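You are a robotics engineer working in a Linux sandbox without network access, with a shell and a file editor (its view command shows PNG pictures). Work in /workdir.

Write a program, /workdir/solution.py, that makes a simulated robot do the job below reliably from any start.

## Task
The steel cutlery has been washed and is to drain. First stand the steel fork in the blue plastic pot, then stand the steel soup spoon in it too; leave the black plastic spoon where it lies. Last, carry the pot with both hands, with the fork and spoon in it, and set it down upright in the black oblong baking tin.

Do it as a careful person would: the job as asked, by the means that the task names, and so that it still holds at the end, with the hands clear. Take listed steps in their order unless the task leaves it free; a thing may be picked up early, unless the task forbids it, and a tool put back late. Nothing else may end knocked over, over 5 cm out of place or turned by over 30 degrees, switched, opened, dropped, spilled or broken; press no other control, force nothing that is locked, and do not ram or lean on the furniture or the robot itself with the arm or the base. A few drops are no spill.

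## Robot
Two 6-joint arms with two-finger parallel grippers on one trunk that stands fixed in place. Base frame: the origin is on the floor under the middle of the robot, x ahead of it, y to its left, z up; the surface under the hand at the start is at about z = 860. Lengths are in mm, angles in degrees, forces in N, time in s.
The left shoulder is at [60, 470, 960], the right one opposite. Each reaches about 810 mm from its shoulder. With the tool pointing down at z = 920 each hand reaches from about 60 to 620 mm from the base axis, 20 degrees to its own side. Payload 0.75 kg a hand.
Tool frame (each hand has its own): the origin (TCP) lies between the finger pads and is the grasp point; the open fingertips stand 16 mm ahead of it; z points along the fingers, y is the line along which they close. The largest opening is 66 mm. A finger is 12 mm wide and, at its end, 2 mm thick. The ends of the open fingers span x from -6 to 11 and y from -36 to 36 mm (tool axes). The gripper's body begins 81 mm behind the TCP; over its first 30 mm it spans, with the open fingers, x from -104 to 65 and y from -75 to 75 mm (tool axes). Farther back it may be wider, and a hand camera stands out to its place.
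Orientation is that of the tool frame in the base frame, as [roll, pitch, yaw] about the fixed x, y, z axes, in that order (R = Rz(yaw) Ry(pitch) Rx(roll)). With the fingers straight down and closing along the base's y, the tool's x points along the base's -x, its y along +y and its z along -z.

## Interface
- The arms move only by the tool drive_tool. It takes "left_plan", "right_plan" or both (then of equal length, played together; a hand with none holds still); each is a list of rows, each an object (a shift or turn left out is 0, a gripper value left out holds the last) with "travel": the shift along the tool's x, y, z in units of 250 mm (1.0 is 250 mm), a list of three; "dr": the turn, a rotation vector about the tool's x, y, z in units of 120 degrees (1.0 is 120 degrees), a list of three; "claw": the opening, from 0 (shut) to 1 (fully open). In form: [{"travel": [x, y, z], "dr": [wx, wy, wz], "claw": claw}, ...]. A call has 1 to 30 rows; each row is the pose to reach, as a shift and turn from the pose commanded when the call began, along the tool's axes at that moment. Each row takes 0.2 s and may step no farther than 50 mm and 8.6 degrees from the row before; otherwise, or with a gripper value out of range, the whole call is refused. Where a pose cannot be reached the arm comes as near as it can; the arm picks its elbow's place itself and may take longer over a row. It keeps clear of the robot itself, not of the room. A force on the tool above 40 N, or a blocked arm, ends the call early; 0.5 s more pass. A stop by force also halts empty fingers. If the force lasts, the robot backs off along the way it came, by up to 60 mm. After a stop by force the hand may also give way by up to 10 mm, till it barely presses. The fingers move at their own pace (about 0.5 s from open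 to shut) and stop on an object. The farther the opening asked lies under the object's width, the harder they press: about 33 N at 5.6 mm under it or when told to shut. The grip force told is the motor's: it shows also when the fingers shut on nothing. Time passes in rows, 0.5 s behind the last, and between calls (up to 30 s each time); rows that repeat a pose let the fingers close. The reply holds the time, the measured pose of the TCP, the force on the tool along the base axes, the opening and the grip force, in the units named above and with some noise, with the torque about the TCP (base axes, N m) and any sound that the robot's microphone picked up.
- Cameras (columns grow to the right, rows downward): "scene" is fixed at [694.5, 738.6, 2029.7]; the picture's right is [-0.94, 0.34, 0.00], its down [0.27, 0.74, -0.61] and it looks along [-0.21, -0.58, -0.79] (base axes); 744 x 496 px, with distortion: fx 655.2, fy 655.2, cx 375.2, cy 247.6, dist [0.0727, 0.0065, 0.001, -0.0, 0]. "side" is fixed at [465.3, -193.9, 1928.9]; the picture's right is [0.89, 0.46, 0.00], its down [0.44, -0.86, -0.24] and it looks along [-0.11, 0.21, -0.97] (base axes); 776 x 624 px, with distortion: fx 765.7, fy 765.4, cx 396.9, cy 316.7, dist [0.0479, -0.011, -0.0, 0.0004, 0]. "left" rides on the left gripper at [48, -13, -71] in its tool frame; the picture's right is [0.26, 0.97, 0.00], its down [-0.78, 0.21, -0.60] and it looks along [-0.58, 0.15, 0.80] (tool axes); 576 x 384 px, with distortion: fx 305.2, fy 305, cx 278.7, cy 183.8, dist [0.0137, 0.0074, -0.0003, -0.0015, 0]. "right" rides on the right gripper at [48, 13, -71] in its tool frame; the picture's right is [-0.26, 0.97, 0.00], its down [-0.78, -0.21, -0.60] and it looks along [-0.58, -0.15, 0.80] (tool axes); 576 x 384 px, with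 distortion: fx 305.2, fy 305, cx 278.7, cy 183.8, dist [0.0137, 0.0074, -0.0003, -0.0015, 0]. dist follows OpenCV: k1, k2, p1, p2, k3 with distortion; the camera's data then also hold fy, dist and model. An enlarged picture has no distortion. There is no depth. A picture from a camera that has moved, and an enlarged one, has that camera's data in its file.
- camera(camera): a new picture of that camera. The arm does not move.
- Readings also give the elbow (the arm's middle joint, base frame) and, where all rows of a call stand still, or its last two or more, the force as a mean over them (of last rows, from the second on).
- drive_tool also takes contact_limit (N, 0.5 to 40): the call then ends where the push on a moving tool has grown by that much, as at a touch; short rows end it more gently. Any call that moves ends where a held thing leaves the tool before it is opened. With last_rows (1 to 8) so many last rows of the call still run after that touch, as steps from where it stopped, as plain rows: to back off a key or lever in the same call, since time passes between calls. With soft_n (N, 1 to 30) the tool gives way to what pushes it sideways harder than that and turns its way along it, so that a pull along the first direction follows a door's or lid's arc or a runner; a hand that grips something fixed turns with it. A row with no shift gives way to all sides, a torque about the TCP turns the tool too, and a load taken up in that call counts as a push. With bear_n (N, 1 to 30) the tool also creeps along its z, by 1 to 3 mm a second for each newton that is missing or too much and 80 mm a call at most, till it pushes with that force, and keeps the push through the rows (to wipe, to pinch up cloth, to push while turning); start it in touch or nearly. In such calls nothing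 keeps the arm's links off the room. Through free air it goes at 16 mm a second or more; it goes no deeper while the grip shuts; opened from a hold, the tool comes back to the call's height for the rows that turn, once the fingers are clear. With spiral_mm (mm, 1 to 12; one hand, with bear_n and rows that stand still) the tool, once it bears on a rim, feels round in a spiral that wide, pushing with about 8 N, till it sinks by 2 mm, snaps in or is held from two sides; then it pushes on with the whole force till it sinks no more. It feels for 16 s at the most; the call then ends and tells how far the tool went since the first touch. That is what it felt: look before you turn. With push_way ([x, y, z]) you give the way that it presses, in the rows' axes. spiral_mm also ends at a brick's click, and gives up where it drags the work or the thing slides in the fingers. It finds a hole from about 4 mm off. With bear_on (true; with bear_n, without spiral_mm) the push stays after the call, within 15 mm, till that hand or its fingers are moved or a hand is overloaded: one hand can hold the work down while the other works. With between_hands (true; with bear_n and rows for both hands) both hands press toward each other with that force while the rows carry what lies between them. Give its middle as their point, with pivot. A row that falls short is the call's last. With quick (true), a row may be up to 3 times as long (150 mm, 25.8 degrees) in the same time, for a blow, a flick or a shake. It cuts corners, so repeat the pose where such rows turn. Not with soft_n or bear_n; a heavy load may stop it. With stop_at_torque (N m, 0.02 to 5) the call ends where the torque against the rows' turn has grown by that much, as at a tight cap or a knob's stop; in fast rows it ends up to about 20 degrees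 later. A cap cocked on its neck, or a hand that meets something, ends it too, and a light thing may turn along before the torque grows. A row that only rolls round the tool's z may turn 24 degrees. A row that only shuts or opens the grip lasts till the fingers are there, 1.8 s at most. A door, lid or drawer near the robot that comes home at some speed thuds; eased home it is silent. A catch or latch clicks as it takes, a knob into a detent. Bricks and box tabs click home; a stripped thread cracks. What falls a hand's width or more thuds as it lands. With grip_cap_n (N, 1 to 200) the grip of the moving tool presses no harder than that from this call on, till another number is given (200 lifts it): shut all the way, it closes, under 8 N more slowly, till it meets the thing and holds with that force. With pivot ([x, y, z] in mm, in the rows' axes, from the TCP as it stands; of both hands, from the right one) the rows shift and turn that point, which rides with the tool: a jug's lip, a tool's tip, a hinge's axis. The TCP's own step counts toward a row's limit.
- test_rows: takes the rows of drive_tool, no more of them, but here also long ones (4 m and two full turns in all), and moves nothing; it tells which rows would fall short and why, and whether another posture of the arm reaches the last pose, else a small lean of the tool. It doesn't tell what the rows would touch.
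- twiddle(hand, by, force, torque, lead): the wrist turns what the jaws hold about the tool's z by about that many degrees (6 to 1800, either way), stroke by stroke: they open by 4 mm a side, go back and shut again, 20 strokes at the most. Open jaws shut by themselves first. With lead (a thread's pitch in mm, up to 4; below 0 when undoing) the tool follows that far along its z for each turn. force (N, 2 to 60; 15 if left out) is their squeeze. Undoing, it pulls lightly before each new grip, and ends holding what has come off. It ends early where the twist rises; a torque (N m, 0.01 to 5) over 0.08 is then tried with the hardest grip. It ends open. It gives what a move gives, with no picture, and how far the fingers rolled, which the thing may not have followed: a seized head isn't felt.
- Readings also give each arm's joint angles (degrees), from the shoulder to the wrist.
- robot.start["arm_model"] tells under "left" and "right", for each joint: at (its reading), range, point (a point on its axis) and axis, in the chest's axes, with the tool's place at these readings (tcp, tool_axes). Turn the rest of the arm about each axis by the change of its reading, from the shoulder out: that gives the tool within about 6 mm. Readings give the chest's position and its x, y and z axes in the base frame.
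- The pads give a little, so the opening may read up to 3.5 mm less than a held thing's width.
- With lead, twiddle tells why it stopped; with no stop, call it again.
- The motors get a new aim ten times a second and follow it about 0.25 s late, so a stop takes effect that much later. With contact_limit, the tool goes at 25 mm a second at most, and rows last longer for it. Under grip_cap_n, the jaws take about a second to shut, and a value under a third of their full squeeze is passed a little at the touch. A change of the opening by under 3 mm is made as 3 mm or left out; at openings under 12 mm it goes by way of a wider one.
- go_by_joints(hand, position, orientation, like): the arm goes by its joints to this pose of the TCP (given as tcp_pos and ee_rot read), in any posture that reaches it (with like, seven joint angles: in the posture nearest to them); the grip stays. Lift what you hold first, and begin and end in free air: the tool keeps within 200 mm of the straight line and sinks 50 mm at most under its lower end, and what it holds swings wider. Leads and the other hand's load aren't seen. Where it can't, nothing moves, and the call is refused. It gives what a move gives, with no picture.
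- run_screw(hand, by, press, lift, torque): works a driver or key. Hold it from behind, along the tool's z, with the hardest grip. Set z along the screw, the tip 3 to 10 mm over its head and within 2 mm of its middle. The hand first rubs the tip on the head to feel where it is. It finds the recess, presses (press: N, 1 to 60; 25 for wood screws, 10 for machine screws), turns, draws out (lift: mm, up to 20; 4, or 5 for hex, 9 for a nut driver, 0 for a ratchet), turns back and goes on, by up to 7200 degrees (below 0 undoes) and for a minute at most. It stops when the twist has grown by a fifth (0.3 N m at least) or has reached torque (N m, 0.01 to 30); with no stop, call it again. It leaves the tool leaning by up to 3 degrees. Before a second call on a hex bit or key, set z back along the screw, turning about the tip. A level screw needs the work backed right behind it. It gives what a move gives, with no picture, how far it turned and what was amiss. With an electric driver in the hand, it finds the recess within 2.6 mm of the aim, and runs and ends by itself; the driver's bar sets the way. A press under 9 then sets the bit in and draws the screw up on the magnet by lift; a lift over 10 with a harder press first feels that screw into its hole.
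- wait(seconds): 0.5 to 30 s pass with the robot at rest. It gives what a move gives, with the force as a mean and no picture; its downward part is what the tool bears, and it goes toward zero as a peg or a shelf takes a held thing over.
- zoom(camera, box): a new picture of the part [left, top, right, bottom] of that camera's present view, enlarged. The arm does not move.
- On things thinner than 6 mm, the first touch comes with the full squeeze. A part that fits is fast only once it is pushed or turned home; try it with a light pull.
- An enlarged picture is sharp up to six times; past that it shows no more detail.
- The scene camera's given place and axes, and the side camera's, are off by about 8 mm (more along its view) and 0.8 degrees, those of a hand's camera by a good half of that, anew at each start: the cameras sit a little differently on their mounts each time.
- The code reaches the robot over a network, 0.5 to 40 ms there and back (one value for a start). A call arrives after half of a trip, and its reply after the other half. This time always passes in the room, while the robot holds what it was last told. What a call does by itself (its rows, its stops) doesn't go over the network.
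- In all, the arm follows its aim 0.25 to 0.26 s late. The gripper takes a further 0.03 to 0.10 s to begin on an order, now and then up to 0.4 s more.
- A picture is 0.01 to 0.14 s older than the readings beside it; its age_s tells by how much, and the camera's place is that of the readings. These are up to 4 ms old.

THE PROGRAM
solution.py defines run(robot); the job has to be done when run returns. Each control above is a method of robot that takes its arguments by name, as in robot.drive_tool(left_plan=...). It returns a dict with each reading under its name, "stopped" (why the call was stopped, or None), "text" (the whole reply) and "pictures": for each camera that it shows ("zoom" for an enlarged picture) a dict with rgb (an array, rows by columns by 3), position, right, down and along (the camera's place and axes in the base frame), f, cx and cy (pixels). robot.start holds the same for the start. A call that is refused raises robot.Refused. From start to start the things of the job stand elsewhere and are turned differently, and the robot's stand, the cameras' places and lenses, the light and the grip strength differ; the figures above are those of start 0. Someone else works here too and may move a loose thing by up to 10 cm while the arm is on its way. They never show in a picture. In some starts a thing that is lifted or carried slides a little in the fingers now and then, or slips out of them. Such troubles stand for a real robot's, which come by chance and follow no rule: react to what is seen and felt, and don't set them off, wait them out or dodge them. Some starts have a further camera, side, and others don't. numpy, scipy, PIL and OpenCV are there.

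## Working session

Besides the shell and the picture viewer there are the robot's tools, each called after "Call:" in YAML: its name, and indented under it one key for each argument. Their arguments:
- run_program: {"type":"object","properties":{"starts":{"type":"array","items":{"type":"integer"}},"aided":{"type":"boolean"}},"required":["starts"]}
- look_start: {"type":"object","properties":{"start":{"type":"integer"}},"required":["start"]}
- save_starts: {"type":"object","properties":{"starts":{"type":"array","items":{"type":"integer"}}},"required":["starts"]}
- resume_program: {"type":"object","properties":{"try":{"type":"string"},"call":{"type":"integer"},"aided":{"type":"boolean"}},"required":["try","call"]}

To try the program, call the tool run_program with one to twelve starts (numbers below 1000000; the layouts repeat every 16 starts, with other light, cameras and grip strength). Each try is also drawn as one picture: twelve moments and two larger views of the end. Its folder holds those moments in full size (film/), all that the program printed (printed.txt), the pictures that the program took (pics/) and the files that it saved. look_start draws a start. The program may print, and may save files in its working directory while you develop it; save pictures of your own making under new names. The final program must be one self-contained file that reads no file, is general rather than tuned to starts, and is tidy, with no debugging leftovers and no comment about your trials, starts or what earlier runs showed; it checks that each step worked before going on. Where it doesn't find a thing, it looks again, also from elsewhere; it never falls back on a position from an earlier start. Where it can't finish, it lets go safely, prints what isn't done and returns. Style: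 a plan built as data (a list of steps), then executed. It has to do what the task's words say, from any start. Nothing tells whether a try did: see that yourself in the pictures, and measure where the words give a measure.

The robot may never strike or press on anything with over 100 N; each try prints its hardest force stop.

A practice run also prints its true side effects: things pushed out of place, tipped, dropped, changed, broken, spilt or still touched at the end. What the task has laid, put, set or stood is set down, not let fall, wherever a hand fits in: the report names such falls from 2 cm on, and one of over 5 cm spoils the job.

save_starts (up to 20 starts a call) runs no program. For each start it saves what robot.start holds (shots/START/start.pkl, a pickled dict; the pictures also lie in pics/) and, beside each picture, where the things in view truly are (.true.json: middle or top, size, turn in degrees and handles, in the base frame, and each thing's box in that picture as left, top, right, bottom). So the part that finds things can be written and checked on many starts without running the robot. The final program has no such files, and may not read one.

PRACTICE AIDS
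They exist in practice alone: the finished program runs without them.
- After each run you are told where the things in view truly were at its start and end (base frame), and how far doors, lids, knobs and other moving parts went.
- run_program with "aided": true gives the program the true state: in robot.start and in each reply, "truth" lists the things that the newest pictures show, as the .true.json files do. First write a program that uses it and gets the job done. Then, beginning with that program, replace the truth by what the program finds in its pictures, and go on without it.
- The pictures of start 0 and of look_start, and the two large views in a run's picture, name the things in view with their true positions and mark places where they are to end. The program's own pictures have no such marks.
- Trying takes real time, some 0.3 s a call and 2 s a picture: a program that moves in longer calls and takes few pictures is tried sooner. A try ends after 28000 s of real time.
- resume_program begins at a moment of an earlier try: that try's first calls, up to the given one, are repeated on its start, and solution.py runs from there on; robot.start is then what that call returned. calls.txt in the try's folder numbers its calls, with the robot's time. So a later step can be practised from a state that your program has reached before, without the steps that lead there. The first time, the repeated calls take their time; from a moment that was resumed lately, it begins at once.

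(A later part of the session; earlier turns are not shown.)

```bash
cd /workdir && ls && cat src/a_head.py && wc -l src/*.py
```

```text
__pycache__
build.sh
devlib.py
exp1.py
exp2.py
exp3.py
exp4.py
exp5.py
mkexp.sh
mkres.sh
mont.py
pic.py
pics
runs
shots
solution.py
src
src_011
src_012
src_015
src_018
src_023
src_027
src_036
start0
tmp
tr.sh
"""Stand the steel fork and the steel soup spoon in the blue pot, then carry the pot
with both hands into the baking tin.

The fixed cameras tell roughly where things are.  Every touch is then aimed with the
hand's own camera, because only that shares the errors of the arm's readings.
Lengths are in mm, angles in degrees, forces in N.
"""
from collections import Counter
from copy import copy
from dataclasses import dataclass, field, replace
from itertools import product
from typing import Callable

import cv2
import numpy as np
from scipy.fft import irfft2, rfft2
from scipy.optimize import least_squares
from scipy.spatial import ConvexHull, cKDTree
from scipy.spatial.transform import Rotation

COUNTER_Z = 860.0
WORK_AREA = (150.0, 780.0, -480.0, 520.0)      # x from, x to, y from, y to
HANDS = ("left", "right")
UP = np.array([0.0, 0.0, 1.0])

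PIECE_LENGTH = 190.0
PIECE_TOP = 5.0                                # a lying handle's upper face over the counter
POT_HEIGHT = 115.0
POT_FLOOR = 7.0
POT_PROFILE = ((0.0, 39.8), (23.0, 43.0), (46.0, 45.3), (69.0, 46.8), (92.0, 47.7), (115.0, 47.5))
POT_RADIUS = 48.0
TIN_HALF = np.array([147.5, 117.5])
TIN_HEIGHT = 35.0
FINGERTIP = 16.0                               # ahead of the TCP
FULL_GAP = 66.0


class Setback(Exception):
    """A step did not work out as planned; it may be tried again."""


# ---------------------------------------------------------------- geometry

def turn(*rotvec):
    return Rotation.from_rotvec(np.radians(rotvec)).as_matrix()


def turn_of(matrix):
    return np.degrees(Rotation.from_matrix(matrix).as_rotvec())


def level(heading):
    """The level unit vector with this heading."""
    return np.array([np.cos(np.radians(heading)), np.sin(np.radians(heading)), 0.0])


def heading_of(vector):
    return float(np.degrees(np.arctan2(vector[1], vector[0])))


def wrapped(angle):
    return (angle + 180.0) % 360.0 - 180.0


def norm(vector, axis=-1):
    return np.linalg.norm(vector, axis=axis)


@dataclass
class Pose:
    at: np.ndarray
    axes: np.ndarray = field(default_factory=lambda: np.eye(3))

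    def place(self, points):
        return np.asarray(points, float) @ self.axes.T + self.at

    def then(self, other):
        return Pose(self.place(other.at), self.axes @ other.axes)

    def inverse(self):
        return Pose(-self.at @ self.axes, self.axes.T)

    def shifted(self, shift):
        return Pose(self.at + shift, self.axes)

    def toward(self, other, share):
        swing = turn(*turn_of(other.axes @ self.axes.T) * share)
        return Pose(self.at + (other.at - self.at) * share, swing @ self.axes)

    @property
    def heading(self):
        return heading_of(self.axes[:, 0])

    @property
    def tilt(self):
        return float(np.degrees(np.arccos(np.clip(self.axes[2, 2], -1.0, 1.0))))


def on_counter(x, y, heading=0.0, height=0.0):
    return Pose(np.array([x, y, COUNTER_Z + height]), turn(0, 0, heading))


def ring(radius, height, count=36):
    angles = np.linspace(0, 2 * np.pi, count, endpoint=False)
    return np.stack([radius * np.cos(angles), radius * np.sin(angles), np.full(count, height)], 1)


def rounded_box(half, corner, height):
    circle = ring(corner, height, 24) @ turn(0, 0, 7.5).T
    return circle + np.sign(circle) * [*(half - corner), 0.0]


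def mirrored(side):
    """A closed flat outline, anticlockwise, from the half of it that has y > 0."""
    side = np.asarray(side, float)
    return np.pad(np.vstack([side * [1, -1], side[::-1]]), ((0, 0), (0, 1)))


def bowl(middle, length, width):
    angles = np.radians(np.linspace(168, 6, 14))
    return list(zip(middle + length * np.cos(angles), width * np.sin(angles)))


# A piece of cutlery has its origin at the end of its handle and its x toward its head.
NECK = 134.0
HANDLE = [(0, 5.0), (2.5, 7.3), (38, 7.3), (NECK, 3.2)]
OUTLINES = {
    "fork": mirrored(HANDLE + [(150.5, 12.3), (159, 12.3), (190, 11.3)]),
    "spoon": mirrored(HANDLE + bowl(162, 28, 19.2)),
}
PIECE_PARTS = {kind: (points[points[:, 0] <= NECK], points[points[:, 0] >= NECK]) for kind, points in OUTLINES.items()}
# The pot and the tin have their origin in the middle of their foot.
POT_BODY = np.vstack([ring(radius, height) for height, radius in POT_PROFILE])
TIN_BODY = np.vstack([rounded_box(TIN_HALF, 25.0, TIN_HEIGHT), rounded_box(TIN_HALF - 4, 21.0, 2.0)])
# Sections through a finger, from its tip back: x from, x to, y from and y to (both beyond the pad), z.
FINGER_SECTIONS = ((-2.2, 8.4, 0.0, 0.2, 16.0), (-12.5, 14.4, 2.7, 13.6, -14.0), (-27.0, 23.0, 6.4, 32.0, -55.0))


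def finger_body(side, gap):
    return np.array([(x, side * (0.518 * gap + y), z) for *spans, z in FINGER_SECTIONS
                     for x in spans[:2] for y in spans[2:]])
  141 src/a_head.py
  420 src/b_vision.py
  347 src/c_arm.py
  901 src/d_job.py
   81 src/z_dev.py
   20 src/z_inj.py
 1910 total
```

```bash
cd /workdir && cat -n src/d_job.py | sed -n 1,380p
```

```text
     1	
     2	
     3	# ---------------------------------------------------------------- looking round
     4	
     5	PARK = (120.0, 330.0, 1075.0)                  # the left hand's place; the right one's mirrors it
     6	WAIT = (310.0, 340.0, 1130.0)                  # with a piece of cutlery in it
     7	LOOKOUTS = ((190.0, 200.0, 0.0), (190.0, 30.0, 0.0), (340.0, 120.0, 0.0), (200.0, 300.0, 35.0))   # x, y, heading
     8	LOOKOUT_Z = 1150.0
     9	CLEAR_Z = 1060.0
    10	
    11	
    12	class Job:
    13	    """What the robot knows of the state of its work."""
    14	
    15	    def __init__(self, robot):
    16	        self.rig = Rig(robot)
    17	        self.room = Room()
    18	        self.held = None           # the piece of cutlery in a hand
    19	        self.carry = None          # the pot between both hands
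    20	        self.hindered = None       # a place on the counter that the pot keeps the hands or the cameras from
    21	        self.pot_let_go = False
    22	        self.pot_in_tin = False
    23	        self.vain_grasps = []      # those tried since a piece was last picked up
    24	
    25	    def free_arms(self):
    26	        return [arm for arm in self.rig.arms.values() if not self.carry and not self.load_of(arm)]
    27	
    28	    def load_of(self, arm):
    29	        return [self.held.points()] if self.held and self.held.arm is arm else []
    30	
    31	    def rivals_of(self, kind):
    32	        """The other pieces that may still lie on the counter."""
    33	        return [other for other in OUTLINES if other != kind and other not in self.room.standing]
    34	
    35	
    36	def mirrored_pose(arm, x, y, z, heading, pitch=0.0):
    37	    return Pose(np.array([x, -arm.side * y, z]), pointing(-arm.side * heading, pitch))
    38	
    39	
    40	def park(job, arm):
    41	    """Take a hand out of the fixed cameras' way; with a load, it stays over the counter."""
    42	    goal = mirrored_pose(arm, *(WAIT if job.load_of(arm) else PARK), -67.0)
    43	    if norm(arm.forward(arm.aim).at - goal.at) > 15.0:
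    44	        job.rig.rise(arm, goal.at[2] - 15.0)
    45	        job.rig.travel(arm, goal, job.room, job.load_of(arm))
    46	        job.rig.anchor(arm)
    47	
    48	
    49	def viewpoints(job):
    50	    """Views of the counter, one after another: the fixed cameras', then the free hands' from high up."""
    51	    rig = job.rig
    52	    rig.wide = {camera: rig.look(camera) for camera in rig.fixed_cameras}
    53	    yield from rig.wide.items()
    54	    for arm in job.free_arms():
    55	        for x, y, heading in LOOKOUTS:
    56	            rig.travel(arm, mirrored_pose(arm, x, y, LOOKOUT_Z, heading, 10.0), job.room, claw=1.0)
    57	            yield arm.hand, rig.look(arm.hand)
    58	        park(job, arm)
    59	
    60	
    61	def sight(job, camera, view, kinds):
    62	    """Where one view shows the pot, the tin and these pieces of cutlery."""
    63	    pot = find_pot(view, 0.75 if camera in HANDS else 0.55)
    64	    hidden = [pot.place(POT_BODY)] if pot else []
    65	    seen = {"pot": pot, "tin": find_tin(view.without(hidden, 2))}
    66	    for kind in kinds:
    67	        for guess in piece_places(view.without(hidden, 2), kind, WORK_AREA):
    68	            surround = guess.place(box_points((-35, 225), (-40, 40), (0, 0), pitch=300))
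    69	            close = (camera in job.rig.wide and job.rig.look_closely(camera, surround)) or view
    70	            piece = recognise(close.without(hidden, 4), kind, guess, job.rivals_of(kind))
    71	            if piece:
    72	                seen[kind] = grounded(view, piece, PIECE_TOP)
    73	                break
    74	    return {name: pose for name, pose in seen.items() if pose}
    75	
    76	
    77	def survey(job, needed, sought=(), glanced=()):
    78	    """Look from one viewpoint after another till the things needed and sought are found; those glanced for
    79	    are only looked for meanwhile.  What is seen of the pot and the tin goes into job.room."""
    80	    for arm in job.rig.arms.values():
    81	        park(job, arm)
    82	    found = {}
    83	    for camera, view in viewpoints(job):
    84	        kinds = [kind for kind in (*needed, *sought, *glanced) if kind in OUTLINES and kind not in found]
    85	        seen = sight(job, camera, view, kinds)
    86	        shift = found["pot"].at - seen["pot"].at if "pot" in found and "pot" in seen else np.zeros(3)
    87	        found = {name: pose.shifted(shift) for name, pose in seen.items()} | found
    88	        job.room.pot, job.room.tin = found.get("pot", job.room.pot), found.get("tin", job.room.tin)
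    89	        if all(name in found for name in (*needed, *sought)):
    90	            break
    91	    for arm in job.rig.arms.values():
    92	        park(job, arm)
    93	    missing = [name for name in needed if name not in found]
    94	    if missing:
    95	        raise Setback("cannot find the " + " or the ".join(missing))
    96	    return found
    97	
    98	
    99	def check_pot_has_stayed(job):
   100	    """Raise a Setback if a fixed camera shows blue near the pot where the survey had none."""
   101	    for camera, before in job.rig.wide.items():
   102	        near = before.silhouette(job.room.pot.place(POT_BODY * [3.6, 3.6, 1.0])) > 0
   103	        known = cv2.dilate(is_blue(before.rgb).astype(np.uint8), np.ones((9, 9), np.uint8)) > 0
   104	        fresh = is_blue(job.rig.look(camera).rgb) & near & ~known
   105	        if fresh.sum() > 0.08 * before.silhouette(job.room.pot.place(POT_BODY)).sum():
   106	            raise Setback("the pot has been moved")
   107	
   108	
   109	def penalty(value, wanted, scale):
   110	    """A cost that grows quickly as a value falls short of what is wanted."""
   111	    return (np.maximum(wanted - value, 0.0) / scale) ** 2
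   112	
   113	
   114	def cramp(arm, poses):
   115	    """A cost for coming near the joints' limits; infinite beyond them."""
   116	    leeway = arm.leeway(poses)
   117	    return penalty(leeway, 12.0, 7.0) if leeway > 3.0 else np.inf
   118	
   119	
   120	def overreach(stretch):
   121	    """A cost for a long reach, where the joints' friction reads as a large force."""
   122	    return np.where(stretch < 590.0, penalty(520.0, stretch, 26.0), np.inf)
   123	
   124	
   125	def strain(arm, poses):
   126	    return cramp(arm, poses) + overreach(max(arm.stretch(pose) for pose in poses))
   127	
   128	
   129	def cheapest(options):
   130	    """Of pairs of a cost and a choice, the one that costs least; the choice is None if none can be done."""
   131	    cost, choice = min(options, key=lambda option: option[0], default=(np.inf, None))
   132	    return cost, choice if np.isfinite(cost) else None
   133	
   134	
   135	def swept(poses, points):
   136	    """Where points on the tool pass on the straight ways from pose to pose."""
   137	    return np.vstack([begin.toward(end, share).place(points) for begin, end in zip(poses, poses[1:])
   138	                      for share in (0.25, 0.5, 0.75, 1.0)])
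   139	
   140	
   141	# ---------------------------------------------------------------- picking up the cutlery
   142	
   143	PICK_GAP = 36.0
   144	TOUCH_GAP = 27.0
   145	HANDLE_GAPS = (2.0, 19.0)                      # what the opening reads with a handle between the fingers
   146	PINCHES = (28, 35, 42, 49, 56, 80, 100, 118)   # from the end of the handle; the pot's depth allows up to 60
   147	DETOUR = 16.0                                  # the cost of laying a piece down elsewhere first
   148	FINGER_END = np.array([3.1, 0.0, FINGERTIP])
   149	
   150	
   151	@dataclass
   152	class Grasp:
   153	    """A pinch across a lying handle, with the piece's head in the hand camera's view."""
   154	    arm: Arm
   155	    along: float         # from the end of the handle
   156	    pitch: float
   157	    skew: float = 0.0    # for where the wrist cannot turn all the way; the pads then turn the piece
   158	    slant: float = 1.0   # 1 to come from behind the handle, which shows its end better; 0 to come straight down
   159	
   160	    def in_hand(self, piece):
   161	        return replace(self, skew=0.0).tool(piece).inverse().then(piece)
   162	
   163	    def tool(self, piece, height=0.0, back=0.0):
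   164	        axes = pointing(piece.heading + self.skew, self.pitch)
   165	        corner = 5.3 * abs(np.sin(np.radians(self.pitch)))
   166	        end = piece.place([self.along, 0, 0]) - level(piece.heading) * back + UP * (height + corner - PIECE_TOP)
   167	        return Pose(end - axes @ FINGER_END, axes)
   168	
   169	    def lookout(self, piece, height, pitch, slant):
   170	        """A pose from which the whole piece is seen, swung toward the shoulder where the arm is too short."""
   171	        back = slant * (30.0 + height * (0.3 + np.tan(np.radians(pitch))))
   172	        tool = replace(self, pitch=pitch).tool(piece, height, back)
   173	        point = piece.place([self.along, 0, 0])
   174	        hinge = level(heading_of(self.arm.shoulder - point) + 90.0)
   175	        poses = [Pose(point, turn(*hinge * angle)).then(tool.shifted(-point)) for angle in range(0, 31, 5)]
   176	        return next((pose for pose in poses if self.arm.stretch(pose) < 530.0), poses[-1])
   177	
   178	    def approach(self, piece):
   179	        """The poses of the three looks on the way down, and that of the pinch."""
   180	        return [self.lookout(piece, 150.0, 0.0, 1.0), self.lookout(piece, 45.0, min(self.pitch, 10.0), self.slant),
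   181	                self.tool(piece, 18.0), self.tool(piece)]
   182	
   183	    def arc(self, piece):
   184	        """Poses that come down round a piece's tip to just over the pinch, drawing the tip along a little."""
   185	        radius, angles = PIECE_LENGTH - self.along, np.radians(range(75, -1, -15))
   186	        arc = [self.tool(piece, 20.0 + radius * np.sin(angle), 1.2 * radius * (np.cos(angle) - 1)) for angle in angles]
   187	        return [arc[0].shifted(70.0 * UP), *arc]
   188	
   189	
   190	@dataclass
   191	class Held:
   192	    kind: str
   193	    arm: Arm
   194	    in_hand: Pose
   195	    swung: bool = False  # so far that its place in the fingers is not known
   196	
   197	    @property
   198	    def pinch(self):
   199	        return self.in_hand.inverse().place(FINGER_END) * [1, 0, 0]
   200	
   201	    def moved(self, swing, slide=0.0):
   202	        """Its place in the hand, square between the pads, if its head sinks by this angle and it slides on so far."""
   203	        x, _, z = self.in_hand.axes[:, 0]
   204	        axes = about("y", np.degrees(np.arctan2(-z, x)) + swing)
   205	        return Pose(self.in_hand.place(self.pinch) * [1, 0, 1] + axes @ ([slide, 0, 0] - self.pinch), axes)
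   206	
   207	    def points(self):
   208	        points = box_points((0, PIECE_LENGTH), (-15, 15), (0, 0), pitch=20)
   209	        return np.vstack([self.moved(swing).place(points) for swing in ((0, 35, 70, 105) if self.swung else (0,))])
   210	
   211	
   212	def choose_grasp(arms, piece, room, vain, clutter=np.zeros((0, 2))):
   213	    """The grasp that keeps best clear of other things and is unlike vain ones.  Unless there is none such,
   214	    it lets the hand go on into the pot.  None if there is no room for any."""
   215	    options, hand, margin = [], hand_points(PICK_GAP), min(6.0 + 4.0 * len(vain), 22.0)
   216	    for arm, along, pitch, skew, slant in product(arms, PINCHES, range(-30, 41, 10), (0, -11, 11), (1, 0)):
   217	        grasp = Grasp(arm, along, pitch, skew, slant)
   218	        beside = outside(np.abs(clutter[:, 0] - along) - 7.0, np.abs(clutter[:, 1]) - PICK_GAP / 2 - 5.0)
   219	        cost = abs(along - 42) / 20 + abs(pitch - 10) / 15 + penalty(pitch, 0, 15) + abs(skew) / 4 + (1 - slant) / 2
   220	        cost += sum((other.arm is arm) * 15 / (15 + abs(other.pitch - pitch)) for other in vain)
   221	        options.append((cost + penalty(beside.min(initial=99.0), 7.0, 7.0) + DETOUR * (along > 60), grasp))
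   222	    least, best = np.inf, None
   223	    for cost, grasp in sorted(options, key=lambda option: option[0]):
   224	        if cost >= least:
   225	            break
   226	        poses = grasp.approach(piece)
   227	        cost += strain(grasp.arm, poses)
   228	        if cost < least:
   229	            clearance = room.clearance(swept(poses, hand)).min()
   230	            cost += penalty(clearance, 24.0, 7.5) if clearance > margin else np.inf
   231	        if cost < least and grasp.along <= 60:
   232	            cost += min(choose_heading(grasp.arm, grasp.in_hand(piece), room)[0], DETOUR)
   233	        least, best = cheapest([(least, best), (cost, grasp)])
   234	    return best
   235	
   236	
   237	def lying(piece, along):
   238	    """A fitted piece laid level about the place where it is to be gripped."""
   239	    return Pose(piece.place([along, 0, 0]), turn(0, 0, piece.heading)).then(Pose(np.array([-along, 0.0, 0.0])))
   240	
   241	
   242	def upright_about(pot, height):
   243	    """A fitted pot stood upright about the point of its axis at this height."""
   244	    return Pose(pot.place([0, 0, height]) - UP * height)
   245	
   246	
   247	def is_about_at(piece, expected):
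   248	    return norm(middle_of(piece) - middle_of(expected)) < 60.0 and abs(wrapped(piece.heading - expected.heading)) < 15.0
   249	
   250	
   251	def hindrance(job, place, complaint):
   252	    """The Setback of not getting at a place; if the pot stands near it, the pot is to be set aside."""
   253	    if norm((place - job.room.pot.at)[:2]) < 200.0:
   254	        job.hindered = place
   255	    return Setback(complaint)
   256	
   257	
   258	def look_from_above(job, kind, grasp, expected):
   259	    """A piece, the room and the clutter round its handle, as a hand's own camera shows them from high above."""
   260	    job.rig.travel(grasp.arm, grasp.approach(expected)[0], job.room, claw=1.0)
   261	    view = job.rig.look(grasp.arm.hand)
   262	    pot = pot_near(view, job.room.pot)
   263	    view = view.without([pot.place(POT_BODY)] if pot else [], 3)
   264	    places = piece_places(view, kind, area_round(middle_of(expected), 170.0))
   265	    pieces = (recognise(view, kind, guess, job.rivals_of(kind)) for guess in places)
   266	    piece = next((piece for piece in pieces if piece and is_about_at(piece, expected)), None)
   267	    if not piece:
   268	        raise Setback(f"the {kind} is not where it was seen")
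   269	    piece = lying(piece, grasp.along)
   270	    room = job.room.moved(piece.then(expected.inverse()))
   271	    if pot:
   272	        room.pot = Pose(np.append(upright_about(pot, POT_HEIGHT).at[:2], room.pot.at[2]))
   273	    return piece, room, clutter_beside(view, piece)
   274	
   275	
   276	def home_in(job, kind):
   277	    """Bring a hand just over a piece's handle, looking again at each height."""
   278	    rig, vain = job.rig, list(job.vain_grasps)
   279	    piece = survey(job, ("pot",), sought=[kind]).get(kind)
   280	    if not piece:
   281	        raise hindrance(job, job.room.pot.at, f"cannot find the {kind}")
   282	    handle = piece.place([45.0, 0.0, 0.0])
   283	    grasp = choose_grasp(rig.arms.values(), piece, job.room, vain)
   284	    if grasp:
   285	        job.vain_grasps.append(grasp)
   286	        piece, room, clutter = look_from_above(job, kind, grasp, piece)
   287	        grasp = choose_grasp([grasp.arm], piece, room, vain, clutter)
   288	    if not grasp:
   289	        raise hindrance(job, handle, "no hand can get at the handle")
   290	    arm = grasp.arm
   291	    for stage, spread in ((1, (15, 15, 8, 2, 3, 5)), (2, (2, 8, 2, 2, 3, 3))):
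   292	        check_pot_has_stayed(job)
   293	        rig.settle({arm: grasp.approach(piece)[stage]}, claw=PICK_GAP / FULL_GAP)
   294	        view = rig.look(arm.hand)
   295	        fits = [fit_piece(view, kind, piece.then(Pose(np.array([x, y, 0.0]))), spread)
   296	                for x, y in product((0.0, -spread[0], spread[0]), (0.0, -10.0, 10.0))]
   297	        piece = best_of(fits, seen=0.4, support=0.68)
   298	        if not piece:
   299	            raise Setback(f"the {kind} is no longer under the hand")
   300	        piece = lying(piece, grasp.along)
   301	    return grasp, piece
   302	
   303	
   304	def pick_up(job, kind):
   305	    rig = job.rig
   306	    grasp, piece = home_in(job, kind)
   307	    arm = grasp.arm
   308	    missing = arm.forward(arm.aim).at - arm.pose.at
   309	    rig.move({arm: grasp.tool(piece, 8.0).shifted(missing)}, step=5.0, claw=TOUCH_GAP / FULL_GAP)
   310	    if not rig.lower_to_touch([arm], 30.0):
   311	        raise Setback("the fingers did not find the counter")
   312	    rig.hover(arm, 0.6)
   313	    job.held = Held(kind, arm, grasp.in_hand(piece))
   314	    rig.grip([arm], 0.0)
   315	    check_grip(job)
   316	    job.vain_grasps.clear()
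   317	    rig.move({arm: arm.forward(arm.aim).shifted(70.0 * UP)}, step=12.0)
   318	    check_grip(job)
   319	
   320	
   321	def check_grip(job):
   322	    """Raise a Setback if the fingers have shut on nothing.  A piece lost over the pot may stand in it."""
   323	    held, arm = job.held, job.held.arm
   324	    if arm.gap > HANDLE_GAPS[1]:
   325	        job.rig.grip([arm], 0.0)
   326	    if arm.gap < HANDLE_GAPS[0]:
   327	        job.held = None
   328	        head = arm.pose.then(held.in_hand).place([PIECE_LENGTH, 0, 0])
   329	        if norm((head - job.room.pot.at)[:2]) < 2.0 * POT_RADIUS and arm.pose.at[2] > COUNTER_Z + POT_HEIGHT:
   330	            job.rig.rise(arm, LOOKOUT_Z, step=12.0)
   331	            note_standing(job, held.kind, heading_of(arm.pose.axes[:, 2]), doubtful=True)
   332	        raise Setback(f"the {held.kind} is not in the hand")
   333	
   334	
   335	def choose_rest(job):
   336	    """The way down to the barest place on the counter that the hand with the piece reaches with ease."""
   337	    held = job.held
   338	    places = [on_counter(x, y, heading, PIECE_TOP).shifted(-level(heading) * PIECE_LENGTH / 2)
   339	              for x, y, heading in product(range(280, 491, 30), range(-300, 301, 30), range(-120, 121, 20))]
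   340	    lines = [place.place(box_points((0, PIECE_LENGTH + 15.0), (0, 0), (0, 0), pitch=8)) for place in places]
   341	    costs = penalty(Overhead(job.rig.wide["scene"], WORK_AREA, 0.0, 2.0).room_at(lines).min(1), 60.0, 11.0)
   342	    grasp, body = Grasp(held.arm, held.pinch[0], 40.0), np.vstack([hand_points(PICK_GAP), held.points()])
   343	    least, best = np.inf, None
   344	    for cost, place in sorted(zip(costs, places), key=lambda option: option[0]):
   345	        if cost >= least:
   346	            break
   347	        poses = grasp.arc(place)
   348	        cost += strain(held.arm, poses)
   349	        if cost < least:
   350	            cost += penalty(job.room.clearance(np.vstack([pose.place(body) for pose in poses])).min(), 50.0, 12.0)
   351	        least, best = cheapest([(least, best), (cost, poses)])
   352	    if not best:
   353	        raise Setback(f"there is no place for the {held.kind}")
   354	    return best
   355	
   356	
   357	def lay_down(job):
   358	    """Lay the piece that is held on the counter.  Coming down in an arc folds it back if it has swung."""
   359	    rig, held, arm = job.rig, job.held, job.held.arm
   360	    survey(job, ("pot",))
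   361	    check_grip(job)
   362	    above, *arc = choose_rest(job)
   363	    rig.travel(arm, above, job.room, [held.points()])
   364	    for pose in arc:
   365	        rig.move({arm: pose}, step=12.0, hold=0)
   366	    rig.lower_to_touch([arm], 45.0)
   367	    rig.grip([arm], PICK_GAP / FULL_GAP)
   368	    job.held = None
   369	
   370	
   371	# ---------------------------------------------------------------- standing the cutlery in the pot
   372	
   373	FRONT_X = 280.0                                # a piece is held beyond this, so as to be over the counter
   374	SEATS = ((16.0, 0.0), (20.0, -24.0))           # for the first and second piece: its lean, and its tip's place
   375	
   376	
   377	def insertion(in_hand, pot, heading, count):
   378	    """Tool poses that put a piece head first into the pot, leaning toward the heading, away from the hand:
   379	    with its tip over the pot's mouth, within it, and on its floor."""
   380	    lean, seat = SEATS[count]
```

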